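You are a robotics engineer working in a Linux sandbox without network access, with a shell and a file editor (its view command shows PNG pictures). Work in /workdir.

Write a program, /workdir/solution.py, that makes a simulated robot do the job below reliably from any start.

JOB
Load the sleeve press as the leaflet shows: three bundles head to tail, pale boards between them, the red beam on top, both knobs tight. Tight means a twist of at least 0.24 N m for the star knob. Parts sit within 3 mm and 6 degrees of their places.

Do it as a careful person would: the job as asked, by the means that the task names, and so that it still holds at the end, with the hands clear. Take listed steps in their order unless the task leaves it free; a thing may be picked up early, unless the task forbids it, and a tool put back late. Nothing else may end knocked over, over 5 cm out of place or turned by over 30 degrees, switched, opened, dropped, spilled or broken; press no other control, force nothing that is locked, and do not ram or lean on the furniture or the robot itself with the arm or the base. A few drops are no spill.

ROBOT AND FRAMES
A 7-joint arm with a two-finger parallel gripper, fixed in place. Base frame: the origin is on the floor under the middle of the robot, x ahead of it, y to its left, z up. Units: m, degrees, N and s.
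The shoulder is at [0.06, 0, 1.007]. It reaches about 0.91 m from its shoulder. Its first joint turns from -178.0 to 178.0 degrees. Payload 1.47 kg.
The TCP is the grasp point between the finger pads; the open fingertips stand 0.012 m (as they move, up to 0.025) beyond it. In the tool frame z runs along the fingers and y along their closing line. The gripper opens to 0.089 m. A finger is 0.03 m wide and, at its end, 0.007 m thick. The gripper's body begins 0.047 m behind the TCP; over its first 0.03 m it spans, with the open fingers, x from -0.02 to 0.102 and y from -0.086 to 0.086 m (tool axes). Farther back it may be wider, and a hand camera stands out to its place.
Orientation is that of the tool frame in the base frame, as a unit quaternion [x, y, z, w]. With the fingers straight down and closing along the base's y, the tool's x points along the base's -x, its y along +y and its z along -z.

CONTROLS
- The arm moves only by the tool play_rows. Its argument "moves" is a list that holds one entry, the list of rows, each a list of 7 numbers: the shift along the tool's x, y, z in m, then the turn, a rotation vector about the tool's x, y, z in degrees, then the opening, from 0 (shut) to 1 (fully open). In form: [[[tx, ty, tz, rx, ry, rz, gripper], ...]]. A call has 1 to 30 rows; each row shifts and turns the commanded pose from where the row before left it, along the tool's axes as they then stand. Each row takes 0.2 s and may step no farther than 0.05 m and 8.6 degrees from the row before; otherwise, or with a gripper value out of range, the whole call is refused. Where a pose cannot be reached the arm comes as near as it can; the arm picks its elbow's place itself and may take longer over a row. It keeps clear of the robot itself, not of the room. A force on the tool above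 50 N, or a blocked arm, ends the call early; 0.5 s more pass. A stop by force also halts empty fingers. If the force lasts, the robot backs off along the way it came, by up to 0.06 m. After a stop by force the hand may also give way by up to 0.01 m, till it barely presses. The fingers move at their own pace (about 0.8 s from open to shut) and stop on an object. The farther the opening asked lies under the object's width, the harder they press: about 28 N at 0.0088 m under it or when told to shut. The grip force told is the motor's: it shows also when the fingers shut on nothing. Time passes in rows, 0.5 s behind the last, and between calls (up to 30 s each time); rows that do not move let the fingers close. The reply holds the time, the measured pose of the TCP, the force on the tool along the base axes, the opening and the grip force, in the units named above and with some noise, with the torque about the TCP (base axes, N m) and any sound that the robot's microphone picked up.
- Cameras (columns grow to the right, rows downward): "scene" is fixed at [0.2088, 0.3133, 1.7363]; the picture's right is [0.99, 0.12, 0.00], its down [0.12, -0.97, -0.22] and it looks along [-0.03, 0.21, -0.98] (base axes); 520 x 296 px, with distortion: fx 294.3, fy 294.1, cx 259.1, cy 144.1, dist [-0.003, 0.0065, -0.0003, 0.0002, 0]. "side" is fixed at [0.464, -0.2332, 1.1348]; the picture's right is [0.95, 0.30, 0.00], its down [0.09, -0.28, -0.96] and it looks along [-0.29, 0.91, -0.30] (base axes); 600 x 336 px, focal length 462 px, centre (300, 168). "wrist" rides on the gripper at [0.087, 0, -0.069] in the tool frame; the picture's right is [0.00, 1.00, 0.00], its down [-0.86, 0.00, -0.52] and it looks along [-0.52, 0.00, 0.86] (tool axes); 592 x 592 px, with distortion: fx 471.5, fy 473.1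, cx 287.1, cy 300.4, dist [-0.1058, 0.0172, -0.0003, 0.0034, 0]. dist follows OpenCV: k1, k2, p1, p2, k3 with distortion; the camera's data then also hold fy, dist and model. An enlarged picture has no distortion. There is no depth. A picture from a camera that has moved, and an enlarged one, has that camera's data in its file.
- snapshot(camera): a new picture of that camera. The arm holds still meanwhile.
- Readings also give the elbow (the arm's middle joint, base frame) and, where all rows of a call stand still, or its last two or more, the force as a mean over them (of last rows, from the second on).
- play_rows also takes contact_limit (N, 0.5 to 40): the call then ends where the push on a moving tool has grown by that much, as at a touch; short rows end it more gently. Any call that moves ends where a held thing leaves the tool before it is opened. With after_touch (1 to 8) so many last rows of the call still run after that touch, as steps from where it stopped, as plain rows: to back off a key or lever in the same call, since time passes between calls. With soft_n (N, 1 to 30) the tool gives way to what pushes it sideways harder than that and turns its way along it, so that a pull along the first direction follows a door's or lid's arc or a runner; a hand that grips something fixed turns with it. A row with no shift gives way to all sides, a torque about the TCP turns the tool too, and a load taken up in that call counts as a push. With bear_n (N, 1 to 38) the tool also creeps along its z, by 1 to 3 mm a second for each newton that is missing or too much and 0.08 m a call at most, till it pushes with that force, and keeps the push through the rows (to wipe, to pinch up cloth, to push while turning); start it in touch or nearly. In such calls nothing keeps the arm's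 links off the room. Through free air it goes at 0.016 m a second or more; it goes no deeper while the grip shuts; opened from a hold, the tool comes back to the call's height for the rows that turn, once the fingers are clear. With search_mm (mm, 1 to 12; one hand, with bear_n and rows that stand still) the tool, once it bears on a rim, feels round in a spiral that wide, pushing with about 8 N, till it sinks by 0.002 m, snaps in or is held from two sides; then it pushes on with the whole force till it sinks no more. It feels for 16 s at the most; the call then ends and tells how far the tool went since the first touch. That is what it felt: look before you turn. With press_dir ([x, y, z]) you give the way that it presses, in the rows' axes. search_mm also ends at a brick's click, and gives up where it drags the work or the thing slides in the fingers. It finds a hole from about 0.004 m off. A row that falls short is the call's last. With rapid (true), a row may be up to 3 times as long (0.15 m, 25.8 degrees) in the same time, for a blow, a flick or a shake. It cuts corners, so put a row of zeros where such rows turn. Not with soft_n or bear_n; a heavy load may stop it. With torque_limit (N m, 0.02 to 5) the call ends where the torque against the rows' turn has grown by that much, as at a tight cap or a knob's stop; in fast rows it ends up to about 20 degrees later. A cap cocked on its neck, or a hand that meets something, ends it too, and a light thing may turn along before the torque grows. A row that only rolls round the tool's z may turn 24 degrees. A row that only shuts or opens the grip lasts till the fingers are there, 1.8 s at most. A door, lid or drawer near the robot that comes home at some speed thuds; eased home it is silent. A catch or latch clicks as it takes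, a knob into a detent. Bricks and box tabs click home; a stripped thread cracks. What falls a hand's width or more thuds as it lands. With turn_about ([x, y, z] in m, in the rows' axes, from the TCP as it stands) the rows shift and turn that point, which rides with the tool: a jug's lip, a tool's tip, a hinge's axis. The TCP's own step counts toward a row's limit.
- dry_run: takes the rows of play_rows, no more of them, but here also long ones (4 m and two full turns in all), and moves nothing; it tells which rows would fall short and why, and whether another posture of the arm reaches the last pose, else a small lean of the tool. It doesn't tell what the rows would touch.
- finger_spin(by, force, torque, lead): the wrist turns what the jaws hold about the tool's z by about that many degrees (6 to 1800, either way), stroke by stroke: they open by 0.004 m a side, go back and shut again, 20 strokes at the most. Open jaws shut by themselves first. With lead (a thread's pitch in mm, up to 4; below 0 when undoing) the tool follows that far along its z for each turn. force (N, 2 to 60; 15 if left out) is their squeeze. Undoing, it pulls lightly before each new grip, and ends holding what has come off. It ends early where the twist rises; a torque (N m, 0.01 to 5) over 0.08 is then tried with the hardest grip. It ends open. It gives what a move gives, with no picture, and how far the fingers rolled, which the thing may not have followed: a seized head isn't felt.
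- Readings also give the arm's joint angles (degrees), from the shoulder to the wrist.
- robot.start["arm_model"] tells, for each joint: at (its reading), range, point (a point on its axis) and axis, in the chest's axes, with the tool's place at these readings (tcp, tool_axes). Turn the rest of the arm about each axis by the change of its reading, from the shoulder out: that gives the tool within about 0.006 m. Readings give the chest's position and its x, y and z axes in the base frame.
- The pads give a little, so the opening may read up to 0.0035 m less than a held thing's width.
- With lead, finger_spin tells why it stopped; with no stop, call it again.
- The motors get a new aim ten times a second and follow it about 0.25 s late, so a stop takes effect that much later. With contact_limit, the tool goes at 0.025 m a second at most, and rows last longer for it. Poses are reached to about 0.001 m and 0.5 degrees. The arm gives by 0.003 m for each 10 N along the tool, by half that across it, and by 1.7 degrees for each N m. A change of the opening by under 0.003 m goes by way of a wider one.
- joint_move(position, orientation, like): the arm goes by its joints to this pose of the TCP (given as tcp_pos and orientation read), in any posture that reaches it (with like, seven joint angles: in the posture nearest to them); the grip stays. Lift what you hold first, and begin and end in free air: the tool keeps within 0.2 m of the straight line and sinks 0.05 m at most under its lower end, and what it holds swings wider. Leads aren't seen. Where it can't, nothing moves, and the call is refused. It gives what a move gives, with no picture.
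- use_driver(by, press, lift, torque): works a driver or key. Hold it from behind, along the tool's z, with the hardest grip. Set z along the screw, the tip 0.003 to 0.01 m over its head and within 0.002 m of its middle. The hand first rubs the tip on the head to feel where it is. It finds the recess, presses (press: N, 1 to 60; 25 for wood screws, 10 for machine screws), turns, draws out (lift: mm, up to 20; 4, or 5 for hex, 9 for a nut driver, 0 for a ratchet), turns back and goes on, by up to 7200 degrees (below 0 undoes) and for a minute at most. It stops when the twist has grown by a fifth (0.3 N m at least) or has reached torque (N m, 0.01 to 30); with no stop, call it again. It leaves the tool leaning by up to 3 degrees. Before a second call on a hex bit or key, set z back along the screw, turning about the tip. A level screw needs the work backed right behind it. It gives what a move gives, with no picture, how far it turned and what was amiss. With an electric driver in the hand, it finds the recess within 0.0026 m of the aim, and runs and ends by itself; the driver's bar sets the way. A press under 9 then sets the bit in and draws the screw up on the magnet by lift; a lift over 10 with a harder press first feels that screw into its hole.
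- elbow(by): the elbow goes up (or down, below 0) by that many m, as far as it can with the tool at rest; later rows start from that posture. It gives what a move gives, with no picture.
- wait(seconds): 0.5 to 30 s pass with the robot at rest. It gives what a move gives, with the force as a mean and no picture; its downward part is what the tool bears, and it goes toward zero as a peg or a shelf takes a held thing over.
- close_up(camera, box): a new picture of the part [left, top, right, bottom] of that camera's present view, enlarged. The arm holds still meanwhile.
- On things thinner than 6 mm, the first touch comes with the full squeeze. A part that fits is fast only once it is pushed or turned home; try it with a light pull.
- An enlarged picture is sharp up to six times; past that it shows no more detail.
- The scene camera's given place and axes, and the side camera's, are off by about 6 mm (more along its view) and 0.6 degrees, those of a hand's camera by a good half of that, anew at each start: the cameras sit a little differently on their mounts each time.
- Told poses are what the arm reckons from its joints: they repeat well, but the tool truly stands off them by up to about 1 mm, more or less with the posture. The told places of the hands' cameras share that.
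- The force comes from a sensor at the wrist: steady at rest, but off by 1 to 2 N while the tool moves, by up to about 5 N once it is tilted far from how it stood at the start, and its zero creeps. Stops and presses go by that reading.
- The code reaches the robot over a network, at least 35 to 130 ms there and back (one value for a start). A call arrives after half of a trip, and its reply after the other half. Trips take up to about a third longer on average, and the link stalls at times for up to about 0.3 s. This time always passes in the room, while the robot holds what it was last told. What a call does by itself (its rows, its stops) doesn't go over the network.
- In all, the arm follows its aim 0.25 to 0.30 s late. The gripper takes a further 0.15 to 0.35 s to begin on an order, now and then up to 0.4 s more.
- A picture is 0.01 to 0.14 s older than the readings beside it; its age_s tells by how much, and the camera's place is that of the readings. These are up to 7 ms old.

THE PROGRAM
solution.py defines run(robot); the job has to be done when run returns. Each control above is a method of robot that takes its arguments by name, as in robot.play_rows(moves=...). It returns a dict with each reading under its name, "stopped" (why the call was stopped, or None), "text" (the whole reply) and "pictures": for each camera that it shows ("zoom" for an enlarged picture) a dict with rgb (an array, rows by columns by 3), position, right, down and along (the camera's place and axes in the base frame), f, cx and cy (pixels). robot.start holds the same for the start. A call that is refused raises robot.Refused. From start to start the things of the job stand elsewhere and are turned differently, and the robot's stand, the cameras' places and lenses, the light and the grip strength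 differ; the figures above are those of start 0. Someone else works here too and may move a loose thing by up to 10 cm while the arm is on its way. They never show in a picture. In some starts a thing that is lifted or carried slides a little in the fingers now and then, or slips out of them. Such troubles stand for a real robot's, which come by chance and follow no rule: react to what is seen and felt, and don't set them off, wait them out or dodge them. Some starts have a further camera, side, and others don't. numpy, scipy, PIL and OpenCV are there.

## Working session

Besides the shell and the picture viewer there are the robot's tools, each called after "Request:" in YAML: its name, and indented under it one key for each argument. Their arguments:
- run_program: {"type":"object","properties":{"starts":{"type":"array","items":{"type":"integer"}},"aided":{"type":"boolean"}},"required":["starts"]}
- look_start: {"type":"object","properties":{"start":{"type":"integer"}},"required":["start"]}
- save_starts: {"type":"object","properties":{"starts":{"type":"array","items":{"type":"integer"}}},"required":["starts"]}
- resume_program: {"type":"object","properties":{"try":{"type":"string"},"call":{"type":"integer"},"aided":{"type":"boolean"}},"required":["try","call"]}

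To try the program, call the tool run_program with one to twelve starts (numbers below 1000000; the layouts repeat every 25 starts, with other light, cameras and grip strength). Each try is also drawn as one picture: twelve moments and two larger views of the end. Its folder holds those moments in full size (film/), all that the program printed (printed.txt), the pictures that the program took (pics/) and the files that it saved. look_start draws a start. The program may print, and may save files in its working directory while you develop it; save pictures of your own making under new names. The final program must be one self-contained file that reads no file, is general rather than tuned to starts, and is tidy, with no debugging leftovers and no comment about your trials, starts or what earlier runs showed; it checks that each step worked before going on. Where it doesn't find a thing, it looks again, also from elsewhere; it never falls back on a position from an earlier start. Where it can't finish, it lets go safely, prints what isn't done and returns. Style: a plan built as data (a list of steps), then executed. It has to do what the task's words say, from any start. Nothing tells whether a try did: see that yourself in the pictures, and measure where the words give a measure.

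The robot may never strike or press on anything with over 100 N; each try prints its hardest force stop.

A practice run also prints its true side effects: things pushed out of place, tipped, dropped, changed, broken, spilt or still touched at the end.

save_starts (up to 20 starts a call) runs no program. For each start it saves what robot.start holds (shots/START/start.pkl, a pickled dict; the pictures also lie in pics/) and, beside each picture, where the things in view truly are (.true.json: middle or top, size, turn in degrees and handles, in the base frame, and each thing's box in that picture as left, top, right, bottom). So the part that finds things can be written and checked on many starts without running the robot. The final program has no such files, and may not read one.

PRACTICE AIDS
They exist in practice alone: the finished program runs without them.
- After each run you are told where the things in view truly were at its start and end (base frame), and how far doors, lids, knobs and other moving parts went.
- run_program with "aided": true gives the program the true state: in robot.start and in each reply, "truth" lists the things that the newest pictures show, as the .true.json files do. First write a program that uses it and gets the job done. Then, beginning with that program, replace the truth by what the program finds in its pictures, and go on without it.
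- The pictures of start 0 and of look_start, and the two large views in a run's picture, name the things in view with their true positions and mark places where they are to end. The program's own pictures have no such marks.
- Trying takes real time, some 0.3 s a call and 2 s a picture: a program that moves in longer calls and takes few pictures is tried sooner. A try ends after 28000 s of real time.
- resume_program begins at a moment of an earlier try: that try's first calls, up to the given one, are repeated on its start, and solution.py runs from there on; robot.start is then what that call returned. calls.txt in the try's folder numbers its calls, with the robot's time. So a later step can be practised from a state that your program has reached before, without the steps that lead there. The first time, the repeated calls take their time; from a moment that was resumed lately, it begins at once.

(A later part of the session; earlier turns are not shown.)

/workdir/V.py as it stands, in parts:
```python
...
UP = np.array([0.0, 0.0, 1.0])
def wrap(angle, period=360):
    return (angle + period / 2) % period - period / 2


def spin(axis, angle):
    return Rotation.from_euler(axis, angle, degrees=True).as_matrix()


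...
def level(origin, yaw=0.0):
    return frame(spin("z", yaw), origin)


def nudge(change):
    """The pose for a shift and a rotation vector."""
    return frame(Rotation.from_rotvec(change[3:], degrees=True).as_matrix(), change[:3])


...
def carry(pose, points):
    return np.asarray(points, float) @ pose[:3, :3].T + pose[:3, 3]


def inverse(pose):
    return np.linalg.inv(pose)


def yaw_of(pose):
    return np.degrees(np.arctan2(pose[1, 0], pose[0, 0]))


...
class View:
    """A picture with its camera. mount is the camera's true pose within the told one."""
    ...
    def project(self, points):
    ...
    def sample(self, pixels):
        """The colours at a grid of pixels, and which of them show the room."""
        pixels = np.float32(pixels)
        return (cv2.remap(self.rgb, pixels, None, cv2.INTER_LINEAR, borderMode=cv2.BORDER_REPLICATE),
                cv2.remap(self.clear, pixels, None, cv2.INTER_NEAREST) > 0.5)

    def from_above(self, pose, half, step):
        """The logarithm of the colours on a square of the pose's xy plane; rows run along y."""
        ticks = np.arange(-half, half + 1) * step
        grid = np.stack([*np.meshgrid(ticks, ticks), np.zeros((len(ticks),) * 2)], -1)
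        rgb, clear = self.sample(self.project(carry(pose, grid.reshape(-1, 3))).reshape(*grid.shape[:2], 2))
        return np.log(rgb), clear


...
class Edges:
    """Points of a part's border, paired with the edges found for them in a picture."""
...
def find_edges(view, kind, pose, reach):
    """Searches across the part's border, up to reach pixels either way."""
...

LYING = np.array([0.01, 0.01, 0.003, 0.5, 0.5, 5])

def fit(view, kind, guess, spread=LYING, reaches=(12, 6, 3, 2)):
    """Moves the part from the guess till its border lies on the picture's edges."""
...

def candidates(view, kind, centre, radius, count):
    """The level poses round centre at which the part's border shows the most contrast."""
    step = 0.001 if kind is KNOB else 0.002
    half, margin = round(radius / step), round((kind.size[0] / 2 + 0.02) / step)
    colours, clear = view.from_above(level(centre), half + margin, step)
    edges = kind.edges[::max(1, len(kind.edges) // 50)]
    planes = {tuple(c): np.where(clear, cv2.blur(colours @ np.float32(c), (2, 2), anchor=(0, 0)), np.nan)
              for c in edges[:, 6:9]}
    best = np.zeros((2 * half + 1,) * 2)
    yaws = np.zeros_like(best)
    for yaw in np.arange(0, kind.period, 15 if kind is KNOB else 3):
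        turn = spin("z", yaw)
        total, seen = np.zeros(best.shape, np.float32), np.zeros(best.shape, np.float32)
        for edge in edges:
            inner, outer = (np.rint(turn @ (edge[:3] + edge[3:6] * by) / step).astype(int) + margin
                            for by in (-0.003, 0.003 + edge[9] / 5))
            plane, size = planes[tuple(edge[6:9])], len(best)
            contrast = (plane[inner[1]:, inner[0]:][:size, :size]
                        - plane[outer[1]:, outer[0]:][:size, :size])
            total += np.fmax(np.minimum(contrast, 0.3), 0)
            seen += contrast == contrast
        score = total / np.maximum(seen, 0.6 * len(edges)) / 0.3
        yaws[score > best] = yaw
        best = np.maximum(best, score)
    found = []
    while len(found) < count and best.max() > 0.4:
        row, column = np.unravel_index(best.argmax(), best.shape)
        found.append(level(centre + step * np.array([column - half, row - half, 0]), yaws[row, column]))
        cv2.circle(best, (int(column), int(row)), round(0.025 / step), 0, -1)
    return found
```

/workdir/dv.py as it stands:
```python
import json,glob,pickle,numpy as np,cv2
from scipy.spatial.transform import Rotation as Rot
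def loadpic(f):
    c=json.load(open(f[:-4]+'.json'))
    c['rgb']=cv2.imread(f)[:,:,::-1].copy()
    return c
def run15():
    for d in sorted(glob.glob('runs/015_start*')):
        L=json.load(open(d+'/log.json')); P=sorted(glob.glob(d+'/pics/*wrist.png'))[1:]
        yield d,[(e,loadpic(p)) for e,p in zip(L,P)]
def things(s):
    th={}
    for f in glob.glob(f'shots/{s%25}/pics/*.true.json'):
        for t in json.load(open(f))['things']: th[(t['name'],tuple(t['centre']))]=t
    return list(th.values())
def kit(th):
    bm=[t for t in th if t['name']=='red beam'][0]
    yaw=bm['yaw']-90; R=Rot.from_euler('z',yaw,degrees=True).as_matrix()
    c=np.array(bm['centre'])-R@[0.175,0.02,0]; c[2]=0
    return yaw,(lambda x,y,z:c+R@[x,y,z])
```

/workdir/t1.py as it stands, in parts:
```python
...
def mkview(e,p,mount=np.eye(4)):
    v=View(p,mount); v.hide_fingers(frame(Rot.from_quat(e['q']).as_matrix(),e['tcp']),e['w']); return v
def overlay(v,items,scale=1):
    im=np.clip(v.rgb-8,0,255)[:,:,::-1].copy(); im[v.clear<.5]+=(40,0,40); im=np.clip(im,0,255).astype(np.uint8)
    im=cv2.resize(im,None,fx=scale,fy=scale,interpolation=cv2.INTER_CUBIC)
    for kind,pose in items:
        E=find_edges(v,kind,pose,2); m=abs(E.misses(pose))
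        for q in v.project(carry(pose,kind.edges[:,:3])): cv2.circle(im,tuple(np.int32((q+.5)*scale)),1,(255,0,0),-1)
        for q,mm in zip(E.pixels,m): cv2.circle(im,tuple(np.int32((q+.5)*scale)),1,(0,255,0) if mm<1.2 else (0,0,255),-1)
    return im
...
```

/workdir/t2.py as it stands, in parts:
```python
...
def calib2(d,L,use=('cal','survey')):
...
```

View /tmp/m.png

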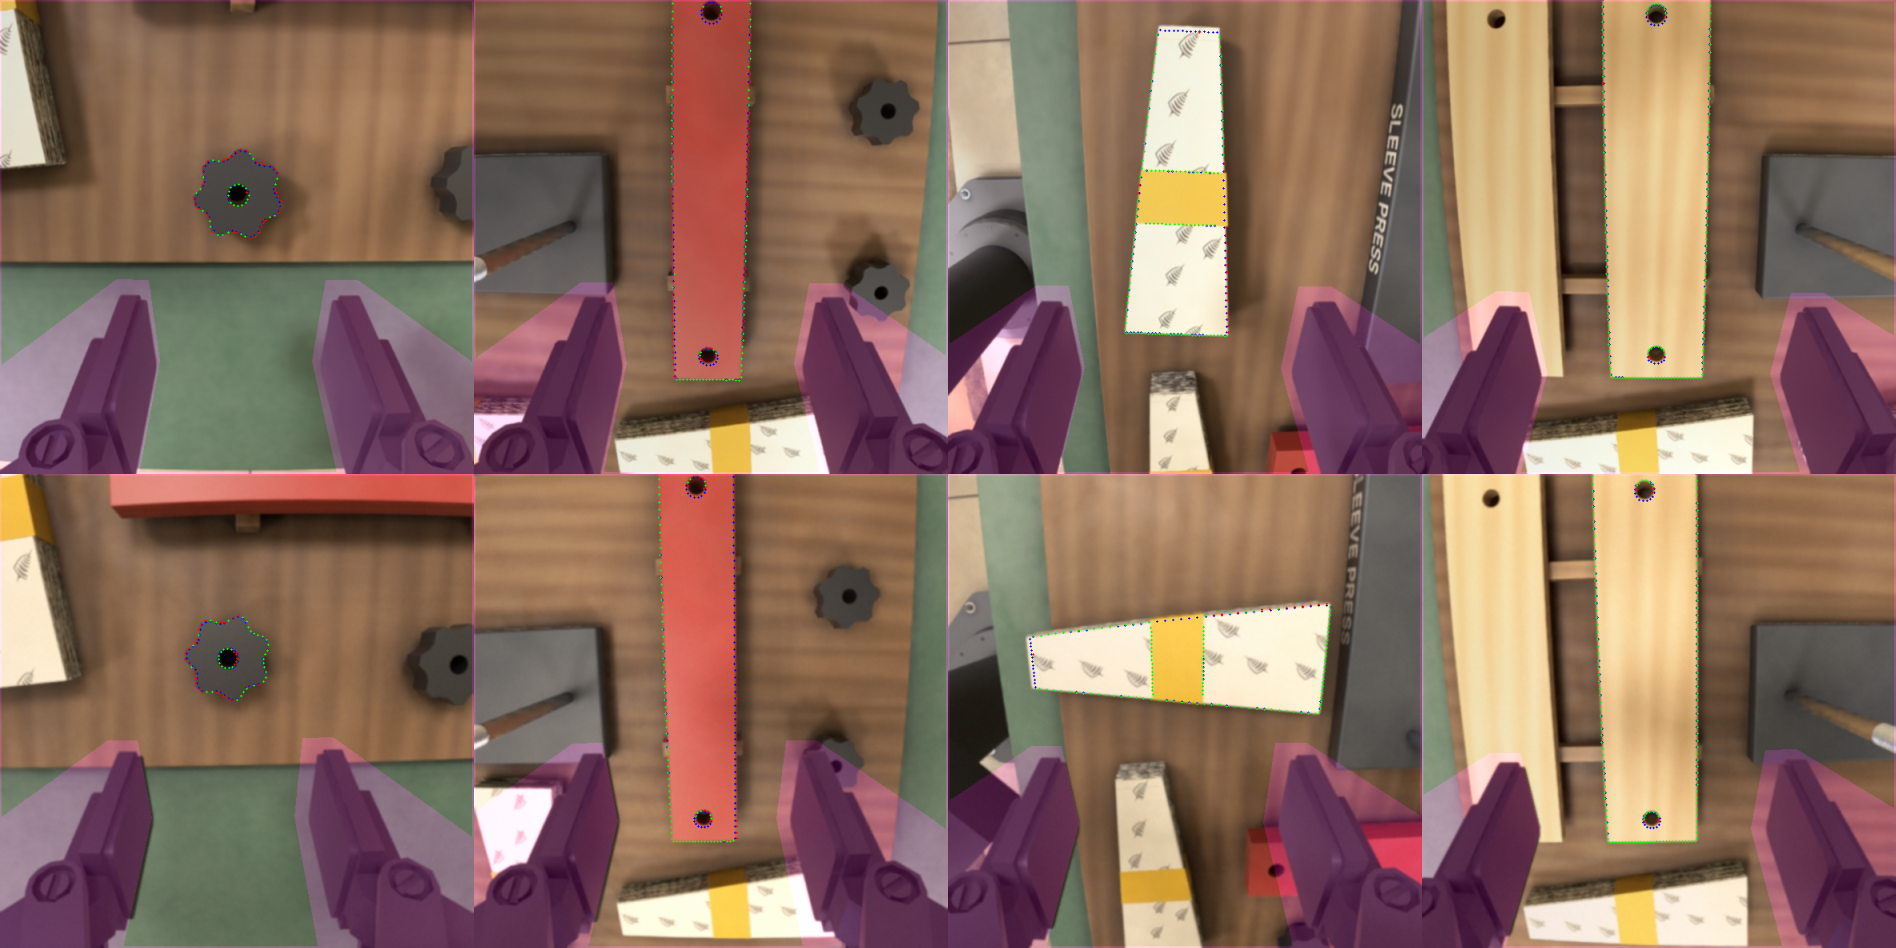

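```bash
cd /workdir; cat > t5.py <<'E'
from t4 import *
import sys
for d,L in run15():
    m,b,views=calib2(d,L)
    allv=[mkview(e,p,m) for e,p in L]
    th=things(int(d.split('start')[1]))
    for name,kind,near in (('beam',BEAM,(.175,.02)),('pressing',BOARD,(-.177,.02)),('bundle',BUNDLE,(0,-.148)),('knob',KNOB,(.26,-.03))):
        t=min([t for e,p in L for t in e['truth'] if name in t['name']],key=lambda t:np.linalg.norm(carry(inverse(b),t['centre'])[:2]-near))
        top=level([*t['centre'][:2],t['foot_top_z'][1]],t['yaw']+(6 if kind is KNOB else 0))
        sets=[]
        for v in allv:
            if find_edges(v,kind,top,3).expected<.3*len(kind.edges): continue
            s=fit(v,kind,top,reaches=(6,3,2))
            if s.match>.5:
                E=find_edges(v,kind,s.pose,3); k=E.points[:,2]==0
                sets.append(Edges(v,E.points[k],E.pixels[k],E.normals[k],0))
        def deform(P,x):
            P=P.copy(); L2=kind.size[0]/2
            if kind is KNOB:
                r=np.hypot(*P.T[:2]); P[:,:2]*=(1+np.where(r>.01,x[0],x[2])/r)[:,None]; return P
            hole=(np.hypot(abs(P[:,0])-.095,P[:,1])<.007); st=(abs(abs(P[:,0])-.013)<1e-5)&(abs(P[:,1])<.018); end=abs(P[:,0])>L2-1e-4; lg=~hole&~st&~end
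            P[end,0]+=np.sign(P[end,0])*x[0]; P[lg,1]+=np.sign(P[lg,1])*(x[1]+(x[3]*P[lg,0]/L2 if kind is BUNDLE else 0))
            c=np.sign(P[hole,0])*.095; P[hole,0]=c+(P[hole,0]-c)*(1+x[2]/.0055)+np.sign(c)*x[3]; P[hole,1]*=1+x[2]/.0055
            P[st,0]+=np.sign(P[st,0])*x[2]+x[4]
            return P
        def res(x):
            pose=top@nudge([*x[:3]/1000,0,0,x[3]])
            return np.concatenate([np.sum((e.view.project(carry(pose,deform(e.points,x[4:]/1000)))-e.pixels)*e.normals,1) for e in sets]+[x*.01])
        r=least_squares(res,np.zeros(9),loss='cauchy',f_scale=.7)
        print('  ',kind.name,len(sets),r.x[:4].round(1),'dims',r.x[4:].round(2),np.median(abs(r.fun)).round(2))
E
python3 t5.py | sort -s -k1,1
```

```text
   beam 6 [0.3 0.6 0.7 0.2] dims [ 0.36  0.4  -0.8  -0.5   0.  ] 0.36
   beam 7 [-0.3  0.6  0.3  0.1] dims [ 0.45  0.34 -0.6  -0.61  0.  ] 0.35
   beam 6 [ 0.9 -0.8  0.4 -0.1] dims [ 0.61  0.43 -0.6  -0.31  0.  ] 0.35
   beam 7 [-0.1 -0.5  1.8 -0.1] dims [ 0.43  0.45 -1.03 -0.87  0.  ] 0.38
   beam 6 [0.5 1.  0.7 0. ] dims [ 0.46  0.51 -0.85 -0.64  0.  ] 0.33
   beam 6 [-0.1  0.2  0.7  0.1] dims [ 0.43  0.32 -0.65 -0.61  0.  ] 0.29
   board 4 [-0.2  0.4  1.1  0. ] dims [ 0.55  0.16 -0.6  -0.55  0.  ] 0.41
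   board 5 [-1.   1.1  1.7  0.1] dims [ 0.18  0.07 -0.63 -0.88  0.  ] 0.23
   board 4 [ 1.  -0.2  1.9  0. ] dims [ 0.41  0.08 -0.72 -0.71  0.  ] 0.09
   board 3 [-0.1 -1.1  4.1 -0. ] dims [-0.13 -0.28 -0.85 -1.4   0.  ] 0.48
   board 4 [0.5 1.1 2.1 0. ] dims [ 0.37  0.02 -0.73 -0.88  0.  ] 0.41
   board 5 [-1.2  0.9  1.4  0. ] dims [ 0.19  0.02 -0.62 -0.89  0.  ] 0.14
   bundle 8 [-0.5 -0.3  1.9  0.1] dims [ 0.4   0.1  -0.12  0.19  0.88] 0.32
   bundle 8 [-0.3 -1.4  1.5  0.3] dims [ 0.66  0.19 -0.14  0.2   1.07] 0.3
   bundle 8 [-0.3 -0.6  1.2  0.4] dims [ 0.44  0.05 -0.13  0.21  0.86] 0.37
   bundle 8 [-0.4 -0.6  1.1  0.5] dims [ 1.    0.53 -0.17  0.04  0.48] 0.32
   bundle 8 [-0.6 -1.   1.1 -0. ] dims [ 0.68  0.21 -0.13  0.24  1.07] 0.39
   bundle 7 [-0.3 -1.2  1.   0. ] dims [ 0.55  0.14 -0.11  0.21  0.85] 0.28
   knob 3 [0.3 0.4 1.5 0.1] dims [ 0.23  0.   -0.1   0.    0.  ] 0.37
   knob 3 [-0.4 -0.2  1.2  0.4] dims [ 0.18 -0.   -0.15  0.    0.  ] 0.37
   knob 3 [1.2 0.3 1.2 0.3] dims [ 0.23  0.   -0.04  0.    0.  ] 0.41
   knob 3 [-0.7 -2.4  2.5  0.3] dims [ 0.13  0.   -0.31  0.    0.  ] 0.35
   knob 3 [-0.2  0.5  0.   0.4] dims [ 0.4   0.   -0.12  0.    0.  ] 0.35
   knob 3 [-0.3  0.2  0.6  0.4] dims [ 0.3   0.   -0.16  0.    0.  ] 0.25
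runs/015_start26 mount [-2.   1.   5.8] [ 0.46 -0.15 -0.12] bed err [-0.1  0.8] 0.08 [ 0.31  0.34  0.45  0.51  0.28  0.29  0.59 -0.03]
runs/015_start27 mount [ 0.7  4.4 -4.8] [ 0.17 -0.42 -0.16] bed err [-0.8  1.1] 0.1 [ 0.24  0.32  0.29  0.45  0.25  0.43  0.72 -0.1 ]
runs/015_start32 mount [ 1.7  3.8 -5.2] [ 0.32 -0.27 -0.06] bed err [ 0.8 -0.2] -0.04 [ 0.36  0.46  0.58  0.3   0.4   0.54 -0.02]
runs/015_start43 mount [ 4.6  5.8 -1.4] [-0.02 -0.84  0.86] bed err [-0.1 -0.6] -0.03 [0.55 0.45 0.73 0.61 0.53 0.35 0.94 0.09]
runs/015_start45 mount [ 1.5  1.4 -1.4] [-0.07 -0.12  0.11] bed err [0.4 1.2] 0.02 [0.47 0.48 0.67 0.56 0.36 0.49 0.35 0.18]
runs/015_start46 mount [-0.2  5.4 -6. ] [ 0.08  0.35 -0.04] bed err [-1.4  0.4] 0.03 [0.29 0.53 0.43 0.23 0.37 0.23 0.12]
```

```bash
cd /workdir
cat > src/b_parts.py <<'E'
# ------------------------------------------------------------------------------------- parts

# Weights of red, green and blue by which a face is brighter than what lies round it.
GREY, BROWN, RED = (-1, 0, 1), (1, -1, 0), (0.7, -0.7, 0)
PALE, WHITE, NOT_YELLOW = (0.6, 0.4, 0), (0, 0.4, 0.6), (0, 0, 0.6)


@dataclass(frozen=True, eq=False)
class Kind:
    """The shape of a thing. A row of edges holds a point of the top face's border, its outward
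    normal, the colour weights, and how far down the side face has the top's colour."""
    name: str
    size: tuple
    period: float        # the turn after which it looks the same
    grain: float         # the step in which it is searched for
    edges: np.ndarray
    width: float = 0.0   # between the finger pads


def border(corners, colour, side=0.0, spacing=0.004, z=0.0):
    """Edge rows along a line through the corners, with the face to its left."""
    rows = []
    for a, b in zip(np.array(corners[:-1]), np.array(corners[1:])):
        length = np.linalg.norm(b - a)
        count = max(1, round(length / spacing))
        normal = np.array([b[1] - a[1], a[0] - b[0]]) / length
        rows += [[*(a + (b - a) * (k + 0.5) / count), z, *normal, 0, *colour, side]
                 for k in range(count)]
    return np.array(rows)


def oblong(length, width, colour, side=0.0, narrow=None, z=0.0):
    x, wide, slim = length / 2, width / 2, (narrow or width) / 2
    return np.r_[border([(-x, -slim), (x, -wide)], colour, side, 0.004, z),
                 border([(x, wide), (-x, slim)], colour, side, 0.004, z),
                 border([(x, -wide), (x, wide)], colour, side, 0.002, z),
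                 border([(-x, slim), (-x, -slim)], colour, side, 0.002, z)]


def hole(x, radius, count):
    turn = np.linspace(2 * np.pi, 0, count + 1)
    return border(np.c_[x + radius * np.cos(turn), radius * np.sin(turn)], PALE)


def star(radius, depth, lobes, side):
    turn = np.linspace(0, 2 * np.pi, 8 * lobes + 1)
    reach = radius - depth * (1 - np.cos(lobes * turn)) / 2
    return border(np.c_[reach * np.cos(turn), reach * np.sin(turn)], GREY, side)


ROD_X, ROD_HEIGHT, PITCH = 0.095, 0.111, 0.00125
ROD_HOLES = np.r_[hole(ROD_X, 0.005, 8), hole(-ROD_X, 0.005, 8)]
STRAP = np.r_[border([(0.0138, 0.018), (0.0138, -0.018)], NOT_YELLOW, spacing=0.002),
              border([(-0.012, -0.018), (-0.012, 0.018)], NOT_YELLOW, spacing=0.002)]

KIT = Kind("kit board", (0.620, 0.340, 0.012), 180, 0.006, oblong(0.620, 0.340, BROWN))
BED = Kind("press bed", (0.230, 0.084, 0.016), 180, 0.002, oblong(0.230, 0.084, GREY, z=-0.0015))
BUNDLE = Kind("bundle", (0.150, 0.057, 0.020), 360, 0.002,
              np.r_[oblong(0.151, 0.0567, WHITE, narrow=0.027), STRAP], 0.046)
BOARD = Kind("board", (0.220, 0.056, 0.010), 180, 0.002,
             np.r_[oblong(0.2205, 0.0562, PALE), ROD_HOLES], 0.056)
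BEAM = Kind("beam", (0.220, 0.040, 0.016), 180, 0.002,
            np.r_[oblong(0.2205, 0.0404, RED, 0.016), ROD_HOLES], 0.040)
KNOB = Kind("knob", (0.036, 0.036, 0.021), 360 / 7, 0.001,
            np.r_[star(0.0182, 0.0035, 7, 0.013), hole(0, 0.0042, 16)], 0.036)


E
python3 - <<'E'
s=open('/workdir/src/c_vision.py').read()
i=s.index('def candidates')
s=s[:i]+'''def candidates(view, kind, centre, radius, count):
    """The level poses round centre at which the thing's border shows the most contrast."""
    step = kind.grain
    half, margin = round(radius / step), round(np.hypot(*kind.size[:2]) / 2 / step) + 8
    colours, clear = view.from_above(level(centre), half + margin, step)
    edges = kind.edges[np.linspace(0, len(kind.edges) - 1, 48).astype(int)]
    planes = {tuple(weights): np.where(clear, colours @ np.float32(weights), np.nan)
              for weights in edges[:, 6:9]}
    size = 2 * half + 1
    best, yaws = np.zeros((size, size)), np.zeros((size, size))
    for yaw in np.arange(0, kind.period, np.degrees(4 * step / kind.size[0])):
        turn = spin("z", yaw)
        total, seen = np.zeros((2, size, size), np.float32)
        for edge in edges:
            inner, outer = (np.rint(turn @ (edge[:3] + edge[3:6] * by) / step).astype(int) + margin
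                            for by in (-1.7 * step, 1.7 * step + edge[9] / 5))
            plane = planes[tuple(edge[6:9])]
            contrast = (plane[inner[1]:, inner[0]:][:size, :size]
                        - plane[outer[1]:, outer[0]:][:size, :size])
            total += np.fmax(np.minimum(contrast / 0.3, 1), 0)
            seen += ~np.isnan(contrast)
        score = total / np.maximum(seen, 0.7 * len(edges))
        yaws[score > best] = yaw
        best = np.maximum(best, score)
    found = []
    while len(found) < count and best.max() > 0.45:
        row, column = np.unravel_index(best.argmax(), best.shape)
        found.append(level(centre + step * np.array([column - half, row - half, 0]), yaws[row, column]))
        cv2.circle(best, (int(column), int(row)), 14, 0, -1)
    return found


def detect(view, kind, centre, radius, count=1):
    """The things of that kind that lie round centre, the clearest first."""
    fits = [fit(view, kind, pose) for pose in candidates(view, kind, centre, radius, count + 2)]
    return sorted((s for s in fits if s.seen > 0.45 and s.match > 0.65), key=lambda s: -s.seen * s.match)


def calibrate(sightings, bed):
    """The wrist camera's mount that makes all views of the bed agree. The bed's height is given."""
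    doubt = np.array([0.006, 0.006, 0.006, 0.7, 0.7, 0.7])

    def misses(x):
        pose = bed @ level((x[6] * 0.01, x[7] * 0.01, 0), x[8])
        for edges in sightings:
            edges.view.mount = nudge(x[:6] * doubt)
        return np.concatenate([0.15 * edges.misses(pose) for edges in sightings] + [x[:6]])

    result = least_squares(misses, np.zeros(9), loss="soft_l1", f_scale=0.3)
    return nudge(result.x[:6] * doubt), np.median(abs(result.fun)) / 0.15


'''
s=s.replace("LYING = np.array([0.01, 0.01, 0.003, 0.5, 0.5, 5])","""# How far a fit may be expected to shift and turn a thing, along and about its own axes.
LYING = np.array([0.01, 0.01, 0.003, 0.2, 0.5, 5])
LEVEL = np.array([0.01, 0.01, 1e-6, 1e-3, 1e-3, 5])
HELD = np.array([0.01, 0.002, 0.005, 0.1, 5, 3])""")
open('/workdir/src/c_vision.py','w').write(s)
E
cat src/a_geo.py src/b_parts.py src/c_vision.py > V.py
cat > t6.py <<'E'
from dv import *
from V import *
import time
for s in range(25):
    yaw,K=kit(things(s)); p=loadpic(glob.glob(f'shots/{s}/pics/*scene.png')[0]); v=View(p); t=time.time()
    c=candidates(v,KIT,np.array([0.06,0,.752]),.85,2)
    print(s,[(((x[:3,3]-K(0,-.03,.752))*1000).round(),round(wrap(yaw_of(x)-yaw,180),1)) for x in c],round(time.time()-t,1))
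E
python3 t6.py
```

```text
0 [(array([-14.,  17.,   0.]), np.float64(0.3)), (array([-86.,  89.,   0.]), np.float64(0.3))] 0.8
1 [(array([ 9., -8.,  0.]), np.float64(0.9)), (array([  9., 100.,   0.]), np.float64(-1.3))] 0.6
2 [(array([11., -8.,  0.]), np.float64(0.9)), (array([11., 94.,  0.]), np.float64(0.9))] 1.0
3 [(array([-4.,  4.,  0.]), np.float64(0.3)), (array([-76.,  76.,   0.]), np.float64(0.3))] 0.8
4 [(array([-7.,  6.,  0.]), np.float64(-1.3))] 0.7
5 [(array([-8., -3.,  0.]), np.float64(0.3)), (array([-80.,  69.,   0.]), np.float64(0.3))] 0.7
6 [(array([-3., -2.,  0.]), np.float64(0.3)), (array([-75.,  70.,   0.]), np.float64(0.3))] 0.7
7 [(array([-1., 11.,  0.]), np.float64(0.3)), (array([-73.,  83.,   0.]), np.float64(0.3))] 0.7
8 [(array([-1., -1.,  0.]), np.float64(0.3)), (array([-73.,  71.,   0.]), np.float64(0.3))] 0.7
9 [(array([-7., -2.,  0.]), np.float64(0.3)), (array([-79.,  70.,   0.]), np.float64(0.3))] 0.7
10 [(array([4., 9., 0.]), np.float64(0.3)), (array([82., 87.,  0.]), np.float64(2.5))] 0.7
11 [(array([-10.,  -2.,   0.]), np.float64(0.3)), (array([-76.,  70.,   0.]), np.float64(0.3))] 0.7
12 [(array([22., 10.,  0.]), np.float64(0.3)), (array([-50.,  82.,   0.]), np.float64(0.3))] 0.8
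13 [(array([-3., -2.,  0.]), np.float64(0.3)), (array([-75.,  70.,   0.]), np.float64(0.3))] 0.7
14 [(array([5., 0., 0.]), np.float64(-1.3)), (array([ 11., 108.,   0.]), np.float64(-1.3))] 0.7
15 [(array([ 4., 10.,  0.]), np.float64(0.3)), (array([-74.,  88.,   0.]), np.float64(0.3))] 0.7
16 [(array([22., -2.,  0.]), np.float64(0.3)), (array([-44.,  64.,   0.]), np.float64(0.3))] 0.7
17 [(array([-2., -1.,  0.]), np.float64(0.3)), (array([-74.,  71.,   0.]), np.float64(0.3))] 0.8
18 [(array([-4., 10.,  0.]), np.float64(0.3)), (array([-76.,  88.,   0.]), np.float64(0.3))] 0.7
19 [(array([-2.,  4.,  0.]), np.float64(0.3)), (array([-68.,  70.,   0.]), np.float64(0.3))] 0.7
20 [(array([-19.,  -4.,   0.]), np.float64(0.9)), (array([-19., 104.,   0.]), np.float64(0.9))] 0.6
21 [(array([ 6., -2.,  0.]), np.float64(0.3)), (array([-66.,  70.,   0.]), np.float64(0.3))] 0.7
22 [(array([ 4., 10.,  0.]), np.float64(0.3)), (array([-74.,  94.,   0.]), np.float64(0.3))] 0.6
23 [(array([-9.,  4.,  0.]), np.float64(0.3)), (array([-87.,  76.,   0.]), np.float64(0.3))] 0.7
24 [(array([-2.,  5.,  0.]), np.float64(0.3)), (array([-68.,  71.,   0.]), np.float64(0.3))] 0.7
```

```bash
cd /workdir; cat > t7.py <<'E'
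from dv import *
from V import *
from t1 import mkview,overlay,grid
import time
KN={'bundle':BUNDLE,'pressing':BOARD,'beam':BEAM,'knob':KNOB}
def cal(d,L):
    yaw,K=kit(things(int(d.split('start')[1]))); S=[]
    for e,p in L:
        if e['tag'] not in ('cal','survey'): continue
        v=mkview(e,p); s=detect(v,BED,K(.01,.01,.768),.05)[0]
        S.append(find_edges(v,BED,s.pose,2)); bed=level([*s.pose[:2,3],.768],yaw_of(s.pose))
    S=[find_edges(e.view,BED,fit(e.view,BED,bed).pose,2) for e in S]
    m,r=calibrate(S,bed); return m,r,K
if __name__=='__main__':
  for d,L in run15():
    m,r,K=cal(d,L); print(d,(m[:3,3]*1000).round(1),r.round(2))
    tr=[t for e,p in L for t in e['truth']]
    for (e,p),x in zip([q for q in L if q[0]['tag']=='survey'],(-.17,.17)):
        v=mkview(e,p,m); out=[]; t0=time.time()
        for name,kind in KN.items():
            for c in candidates(v,kind,K(x,-.03,.772),.24,5):
                s=fit(v,kind,c)
                t=min([t for t in tr if name in t['name']],key=lambda t:np.linalg.norm(t['centre']-s.pose[:3,3]))
                err=(s.pose[:3,3]-[*t['centre'][:2],t['foot_top_z'][1]])*1000
                ok=np.linalg.norm(err[:2])<6
                if ok or s.match>.45: out.append(f"{kind.name}{'' if ok else '!!'} {err.round().astype(int)} {wrap(yaw_of(s.pose)-t['yaw'],kind.period):.0f} {s.seen:.2f}/{s.match:.2f}")
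        print('   ',' | '.join(out),round(time.time()-t0,1))
E
python3 t7.py
```

```text
runs/015_start26 [-0.6  0.3  6.4] 0.26
    bundle [0 2 1] 0 0.74/1.00 | bundle [-1  2  2] 0 1.00/1.00 | bundle!! [ 77  35 -15] 172 1.00/0.48 | bundle!! [271  34 -28] -4 1.00/0.60 | board [0 2 1] 0 1.00/0.99 | board [-1  1  2] 0 1.00/0.96 | board!! [48  2  2] 0 0.79/0.60 | board!! [56  0 10] 0 0.74/0.59 | board!! [-29  -2  17] -0 1.00/0.60 2.9
    bundle [0 1 2] 0 1.00/1.00 | bundle [0 1 5] 0 0.69/1.00 | bundle!! [-11  36 -32] 0 1.00/0.50 | board!! [-276 -261   -4] -84 0.71/0.70 | board!! [-279 -210  -10] -87 0.55/0.87 | board!! [-182 -135  -23] -86 0.51/0.61 | board!! [   3 -408   -6] -0 1.00/0.51 | board!! [   0 -342    7] 0 1.00/0.52 | beam [1 2 6] 0 1.00/0.96 | beam!! [54  2  7] 0 0.75/0.66 | beam!! [82  2  7] 0 0.66/0.62 | beam!! [-38   2   8] 0 1.00/0.59 | beam!! [110   2   8] 0 0.58/0.56 | knob!! [  2  -6 -24] 6 1.00/0.88 | knob!! [  6  -2 -15] 7 1.00/0.88 3.1
runs/015_start27 [ 0.6  3.6 -3.2] 0.21
    bundle [-1  1  1] 0 0.77/0.99 | bundle [-1  1  0] 0 1.00/1.00 | bundle!! [265  35 -18] 179 1.00/0.59 | board [-1  1  0] 0 1.00/1.00 | board [-1  1  1] 0 1.00/0.99 | board!! [-279   40  -11] -90 0.57/0.84 | board!! [-276  -30   -2] -84 0.87/0.72 | board!! [-279    0  -10] -83 0.71/0.71 2.9
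    bundle [0 1 1] 0 1.00/1.00 | bundle [-1  0  3] 0 0.79/1.00 | bundle!! [ 21 -68  81] -179 0.82/0.46 | bundle!! [-58 -41  12] 95 0.66/0.51 | board!! [-265 -265   22] -83 0.70/0.77 | board!! [-263 -236   23] 88 0.59/0.58 | board!! [-137 -130   -1] 76 0.51/0.55 | board!! [   0 -343    5] 0 1.00/0.52 | board!! [   2 -409   -6] 0 1.00/0.51 | beam [0 1 6] 0 1.00/0.96 | beam!! [64  1  9] 0 0.72/0.62 | beam!! [19  1  7] 0 1.00/0.63 | beam!! [-35   1   9] 0 1.00/0.60 | beam!! [92  1  8] -0 0.64/0.57 | knob [ 1  0 -5] 6 1.00/0.92 | knob [  1  -3 -16] 6 1.00/0.97 2.9
runs/015_start32 [ 1.7  2.9 -3.8] 0.24
    bundle [1 1 0] 0 1.00/1.00 | bundle [ 0  1 -1] 1 0.47/1.00 | bundle!! [ -78 -117   35] 87 0.75/0.49 | bundle!! [164 211 -14] 178 1.00/0.63 | board [1 1 0] -0 1.00/1.00 | board [1 0 2] 0 1.00/0.99 | board!! [-180 -209   -5] -84 0.77/0.79 | board!! [-155 -214   25] -84 0.88/0.69 | board!! [-214 -181  -16] -84 0.64/0.71 2.6
    bundle [ 0 -1  0] 0 1.00/1.00 | bundle [0 1 1] 1 0.63/1.00 | bundle!! [  21 -110    2] -101 0.97/0.46 | board!! [ 244 -243    6] -0 1.00/0.52 | board!! [ 321 -318    0] -1 1.00/0.55 | beam [1 0 4] -0 1.00/0.93 | beam!! [47 46  8] -0 0.72/0.61 | beam!! [27 26  8] -0 0.86/0.60 | beam!! [-27 -28   7] -0 1.00/0.55 | beam!! [67 66  8] 0 0.64/0.58 | knob!! [  5  -3 -20] 6 1.00/0.94 | knob!! [  6   0 -14] 6 1.00/0.81 2.9
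runs/015_start43 [ 5.4  4.9 -1.3] 0.3
    bundle [0 1 2] 0 0.74/1.00 | bundle [0 0 4] 0 1.00/1.00 | bundle!! [68  9  0] 96 0.53/0.65 | bundle!! [170 214 -27] -4 1.00/0.60 | board [0 0 4] 0 1.00/0.97 | board [0 0 4] 0 1.00/0.98 | board!! [-156 -204   42] -84 0.85/0.76 | board!! [37 37  5] 0 0.75/0.62 | board!! [42 40  9] -0 0.74/0.59 2.5
    bundle [ 1 -1  4] 0 1.00/1.00 | bundle [ 1 -1  5] 0 1.00/0.96 | board!! [ -16 -367   12] 88 0.67/0.49 | board!! [ 244 -244    6] -0 1.00/0.53 | board!! [ 321 -320   -3] 0 1.00/0.55 | board!! [  26 -281   -2] -1 0.87/0.63 | beam [ 1  0 11] 0 1.00/0.91 | beam!! [30 29 15] -0 0.77/0.65 | beam!! [50 49 15] -0 0.69/0.61 | beam!! [-27 -28  16] -0 1.00/0.58 | beam!! [70 69 14] -0 0.60/0.55 | knob [  5  -4 -19] 6 1.00/0.89 | knob!! [ 14   1 -32] 7 1.00/0.78 2.9
runs/015_start45 [ 1.5  0.6 -0.4] 0.28
    bundle [0 1 1] 0 1.00/1.00 | bundle [1 2 3] 0 0.48/1.00 | bundle!! [265  35 -13] 178 1.00/0.58 | board [1 2 1] 0 1.00/0.99 | board [1 1 1] 0 1.00/0.99 | board!! [-279  -40  -12] -83 0.94/0.71 | board!! [52  2  1] 0 0.75/0.63 | board!! [-283   -5  -23] -83 0.73/0.72 2.9
    bundle [0 1 1] 0 0.74/1.00 | bundle [0 1 1] 0 1.00/1.00 | bundle!! [-108 -116   26] -1 0.47/0.60 | board!! [-272 -223    1] 86 0.57/0.69 | board!! [   1 -343    6] -0 1.00/0.52 | board!! [-276 -205   -6] -86 0.51/0.67 | board!! [-198 -453   -5] -1 1.00/0.51 | board!! [   3 -409  -10] 0 1.00/0.55 | beam [1 1 8] -0 1.00/0.94 | beam!! [41  1 11] -0 0.81/0.65 | beam!! [78  1 11] -0 0.67/0.60 | beam!! [-36   1  11] -0 1.00/0.59 | beam!! [106   1  11] -0 0.59/0.54 | knob [  2  -5 -20] 6 1.00/0.99 | knob!! [ 12  -8 -34] 6 1.00/0.75 | knob!! [-141  257  -62] -8 0.93/0.49 3.0
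runs/015_start46 [ 1.6  4.4 -5.8] 0.13
    bundle [-2  0  1] 0 1.00/1.00 | bundle [-1  0 -1] 0 0.46/1.00 | bundle!! [ 29  78 -23] 172 1.00/0.46 | bundle!! [168 215 -29] -4 1.00/0.59 | board [-2  0  1] 0 1.00/0.98 | board [-1  0  2] 0 1.00/1.00 | board!! [-192 -196    1] -85 0.68/0.81 | board!! [-172 -214    7] -84 0.79/0.68 | board!! [35 37  1] 0 0.78/0.61 2.7
    bundle [-1  1  1] 0 1.00/1.00 | bundle [-1  0  3] 0 0.44/0.99 | bundle!! [ 63 -43  54] 180 0.79/0.48 | board!! [ 241 -243    7] 0 1.00/0.52 | board!! [ 146 -378   -7] 89 1.00/0.55 | board!! [ -28 -226    0] -86 0.42/0.56 | board!! [ 319 -317    0] -1 1.00/0.55 | board!! [ 197 -105   31] 86 0.83/0.58 | beam [-1  1  3] 0 1.00/0.99 | beam!! [35 36  6] 0 0.76/0.66 | beam!! [55 56  6] 0 0.67/0.62 | beam!! [-26 -25   6] 0 1.00/0.59 | beam!! [75 77  6] 0 0.59/0.56 | knob [  4  -1 -20] 7 1.00/0.96 | knob [ 3  2 -8] 6 1.00/0.75 2.9
```

```bash
cd /workdir; python3 - <<'E'
s=open('/workdir/src/c_vision.py').read()
i=s.index('@dataclass\nclass Edges'); j=s.index('def candidates')
s=s[:i]+'''@dataclass
class Edges:
    """The points of a border that are in view, each with the nearest edge in the picture."""
    view: View
    points: np.ndarray
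    outward: np.ndarray
    pixels: np.ndarray
    normals: np.ndarray
    found: np.ndarray

    def misses(self, pose):
        apart = self.view.project(carry(pose, self.points)) - self.pixels
        return np.sum(apart * self.normals, 1) * self.found


def find_edges(view, kind, pose, reach):
    """Searches across the border, up to reach pixels either way."""
    points, outward, colour, side = np.split(kind.edges, [3, 6, 9], axis=1)
    pixels = view.project(carry(pose, points))
    along = view.project(carry(pose, points + 1e-4 * np.cross(UP, outward))) - pixels
    along /= np.linalg.norm(along, axis=1, keepdims=True) + 1e-12
    normals = np.c_[-along[:, 1], along[:, 0]]
    side_shown = np.sum((view.project(carry(pose, points - side * UP)) - pixels) * normals, 1)
    steps = np.arange(-reach - 4, reach + 4.1, 0.25)
    lines = pixels[:, None] + steps[:, None] * normals[:, None]
    rgb, clear = view.sample(lines)
    rgb = (rgb + view.sample(lines + along[:, None])[0] + view.sample(lines - along[:, None])[0]) / 3
    fall = -10 * gaussian_filter1d(rgb, 3, axis=1, order=1) / gaussian_filter1d(rgb, 16, axis=1)
    fall = np.sum(fall * colour[:, None], 2) * clear
    peaks = (fall >= np.roll(fall, 1, 1)) & (fall > np.roll(fall, -1, 1)) & (abs(steps) <= reach)
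    strength = peaks * fall
    best = np.arange(len(points)), np.argmax(strength * (1 - 0.6 * abs(steps) / reach), 1)
    keep = clear[:, abs(steps) <= 3].all(1) & (side_shown < 1.2)
    return Edges(view, points[keep], outward[keep], lines[best][keep], normals[keep],
                 strength[best][keep] > 0.04)


def solve(misses, start, scale, weight):
    """Least squares that forgives misses far above scale and holds each unknown near zero."""
    def residuals(x):
        ratio = misses(x) / scale
        return np.r_[weight * scale * np.sign(ratio) * np.sqrt(np.log1p(ratio ** 2)), x]
    return least_squares(residuals, start, max_nfev=25).x


@dataclass
class Sighting:
    """A fitted pose, the share of the border that is in view, and the share of that which fits."""
    pose: np.ndarray
    seen: float
    match: float

    @property
    def sure(self):
        return self.seen > 0.25 and self.match > 0.6


# How far a fit may be expected to shift and turn a thing, along and about its own axes.
LYING = np.array([0.01, 0.01, 0.004, 0.3, 1, 8])
LEVEL = np.array([0.01, 0.01, 1e-6, 1e-3, 1e-3, 8])
HELD = np.array([0.01, 0.002, 0.004, 0.1, 4, 4])


def fit(view, kind, guess, spread=LYING, reaches=(12, 6, 3, 2)):
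    """Moves the thing from the guess till its border lies on the picture's edges."""
    change = np.zeros(6)
    for reach in reaches:
        edges = find_edges(view, kind, guess @ nudge(change * spread), reach)
        change = solve(lambda c: edges.misses(guess @ nudge(c * spread)), change, reach / 3, 0.4)
    pose = guess @ nudge(change * spread)
    fits = edges.found & (abs(edges.misses(pose)) < 1.4)
    ends = abs(edges.outward[:, 0]) > 0.7
    match = min(fits[group].sum() / max(group.sum(), 10) for group in (ends, ~ends))
    return Sighting(pose, len(fits) / len(kind.edges), match)


'''+s[j:]
i=s.index('def detect')
s=s[:i]+'''def detect(view, kind, centre, radius, count=1):
    """The things of that kind that lie round centre, the clearest first."""
    fits = [fit(view, kind, pose) for pose in candidates(view, kind, centre, radius, count + 2)]
    return sorted((s for s in fits if s.sure), key=lambda s: -s.match - s.seen / 4)


def calibrate(borders, bed):
    """The wrist camera's mount that makes all views of the bed agree, and the pixels left over."""
    spread = np.array([0.005, 0.005, 0.005, 0.5, 0.5, 0.5, 0.02, 0.02, 5])

    def misses(x):
        change = x * spread
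        for edges in borders:
            edges.view.mount = nudge(change[:6])
        pose = bed @ level((*change[6:8], 0), change[8])
        return np.concatenate([edges.misses(pose) for edges in borders])

    x = solve(misses, solve(misses, np.zeros(9), 20, 0.3), 2, 0.3)
    return nudge((x * spread)[:6]), np.mean(abs(misses(x)))


'''
open('/workdir/src/c_vision.py','w').write(s)
s=open('/workdir/t1.py').read()
s=s.replace("for q,mm in zip(E.pixels,m):","for q,mm in zip(E.pixels[E.found],m[E.found]):")
open('/workdir/t1.py','w').write(s)
E
cat src/a_geo.py src/b_parts.py src/c_vision.py > V.py; sed -i 's/s.match>.45/s.match>.4/' t7.py; python3 t7.py
```

```text
runs/015_start26 [-0.8  0.2  6.4] 0.28
    bundle [0 1 0] 0 0.75/1.00 | bundle [-1  1  2] 0 1.00/1.00 | board [0 2 1] 0 1.00/1.00 | board [-1  2  2] 0 1.00/0.91 | knob!! [-108  343   -1] 18 0.68/0.42 3.0
    bundle [0 1 2] 0 1.00/1.00 | bundle [0 1 3] 0 0.69/1.00 | board!! [-274 -261    0] 89 0.68/0.41 | board!! [-275 -209   -1] 90 0.54/0.72 | board!! [-179 -140    0] -86 0.49/0.44 | board!! [   2 -408   -4] 0 1.00/0.48 | board!! [   0 -342    6] 0 1.00/0.47 | beam [0 2 1] 0 1.00/0.96 | knob [ 1  1 -1] 6 0.74/1.00 | knob [ 1  2 -1] 7 0.68/1.00 3.3
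runs/015_start27 [ 0.4  3.6 -3.2] 0.3
    bundle [-1  1  1] 0 0.77/1.00 | bundle [-1  1  0] 0 1.00/1.00 | board [-1  1  0] 0 1.00/1.00 | board [-1  1  0] 0 1.00/0.99 | board!! [-273   40   -1] 88 0.55/0.75 2.8
    bundle [0 1 1] 0 1.00/1.00 | bundle [-1  1  1] 0 0.79/1.00 | board!! [-137 -130    0] 76 0.49/0.41 | board!! [   0 -343    4] 0 1.00/0.47 | board!! [   2 -409   -5] 0 1.00/0.45 | beam [ 0  1 -1] 0 1.00/0.96 | knob [ 0  1 -1] 6 0.69/1.00 | knob [ 0  1 -1] 6 0.74/1.00 3.1
runs/015_start32 [ 1.8  2.9 -3.8] 0.29
    bundle [1 1 0] 0 1.00/1.00 | bundle [ 0  1 -1] 1 0.47/1.00 | board [1 1 0] -0 1.00/1.00 | board [1 1 1] 0 1.00/0.97 | board!! [-179 -206    0] 88 0.72/0.68 | board!! [-218 -167    1] 88 0.90/0.53 3.0
    bundle [ 0 -1  0] -0 1.00/1.00 | bundle [0 1 1] 1 0.63/1.00 | board!! [ 244 -243    5] -0 1.00/0.47 | board!! [ 322 -319   -3] -0 1.00/0.47 | board!! [ 320 -203    0] 90 1.00/0.41 | beam [ 1  0 -1] -0 1.00/0.99 | knob [ 1 -1 -1] 6 0.74/1.00 | knob [ 1  0 -1] 6 0.69/1.00 | knob!! [-260   69   -1] -20 0.42/0.48 3.2
runs/015_start43 [ 4.1  4.9 -0.2] 0.46
    bundle [0 0 1] 0 0.73/1.00 | bundle [ 0 -1  2] 0 1.00/1.00 | bundle!! [68  9  0] 96 0.53/0.54 | board [0 0 2] 0 1.00/0.95 | board [0 0 2] -0 1.00/0.97 2.6
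    bundle [ 1 -1  2] 0 1.00/0.99 | bundle [ 1 -1  2] 0 1.00/1.00 | board!! [ 147 -376    2] 88 1.00/0.42 | board!! [ 244 -244    4] -0 1.00/0.47 | beam [ 0 -1  0] -0 1.00/0.63 | knob [ 1 -1 -1] 6 0.78/1.00 | knob [ 1 -1 -1] 6 0.69/1.00 3.3
runs/015_start45 [ 1.6  0.6 -0.4] 0.32
    bundle [0 1 1] 0 1.00/1.00 | bundle [1 2 1] 0 0.48/1.00 | board [1 2 1] 0 1.00/1.00 | board [1 1 1] 0 1.00/1.00 2.8
    bundle [0 1 1] 0 0.74/1.00 | bundle [0 1 1] 0 1.00/1.00 | bundle!! [-123 -124    1] -1 0.48/0.59 | board!! [-273 -222    0] 88 0.57/0.65 | board!! [   1 -343    5] -0 1.00/0.47 | board!! [-198 -451    2] 0 1.00/0.45 | board!! [   3 -409   -4] -0 1.00/0.46 | beam [0 1 0] -0 1.00/0.96 | knob [ 1  1 -1] 6 0.74/1.00 | knob [ 1  0 -1] 6 0.69/1.00 | knob!! [-124  131   -1] 8 0.71/0.41 2.8
runs/015_start46 [-0.2  4.5 -4.9] 0.23
    bundle [-2  0  0] 0 1.00/1.00 | bundle [-1 -1  0] 0 0.47/1.00 | board [-2  0  0] 0 1.00/1.00 | board [-1  0  0] 0 1.00/1.00 | board!! [-193 -196    1] 88 0.65/0.68 | board!! [-173 -217    0] 88 0.73/0.47 2.7
    bundle [-1  0  0] 0 1.00/1.00 | bundle [-1  0  1] 0 0.44/0.96 | board!! [ 242 -243    5] 0 1.00/0.47 | board!! [ 320 -319   -4] -0 1.00/0.47 | board!! [ 147 -378   -6] 88 1.00/0.42 | beam [ 0  0 -1] 0 1.00/1.00 | knob [ 0  1 -1] 6 0.72/1.00 | knob [ 0  1 -1] 6 0.68/1.00 3.0
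```

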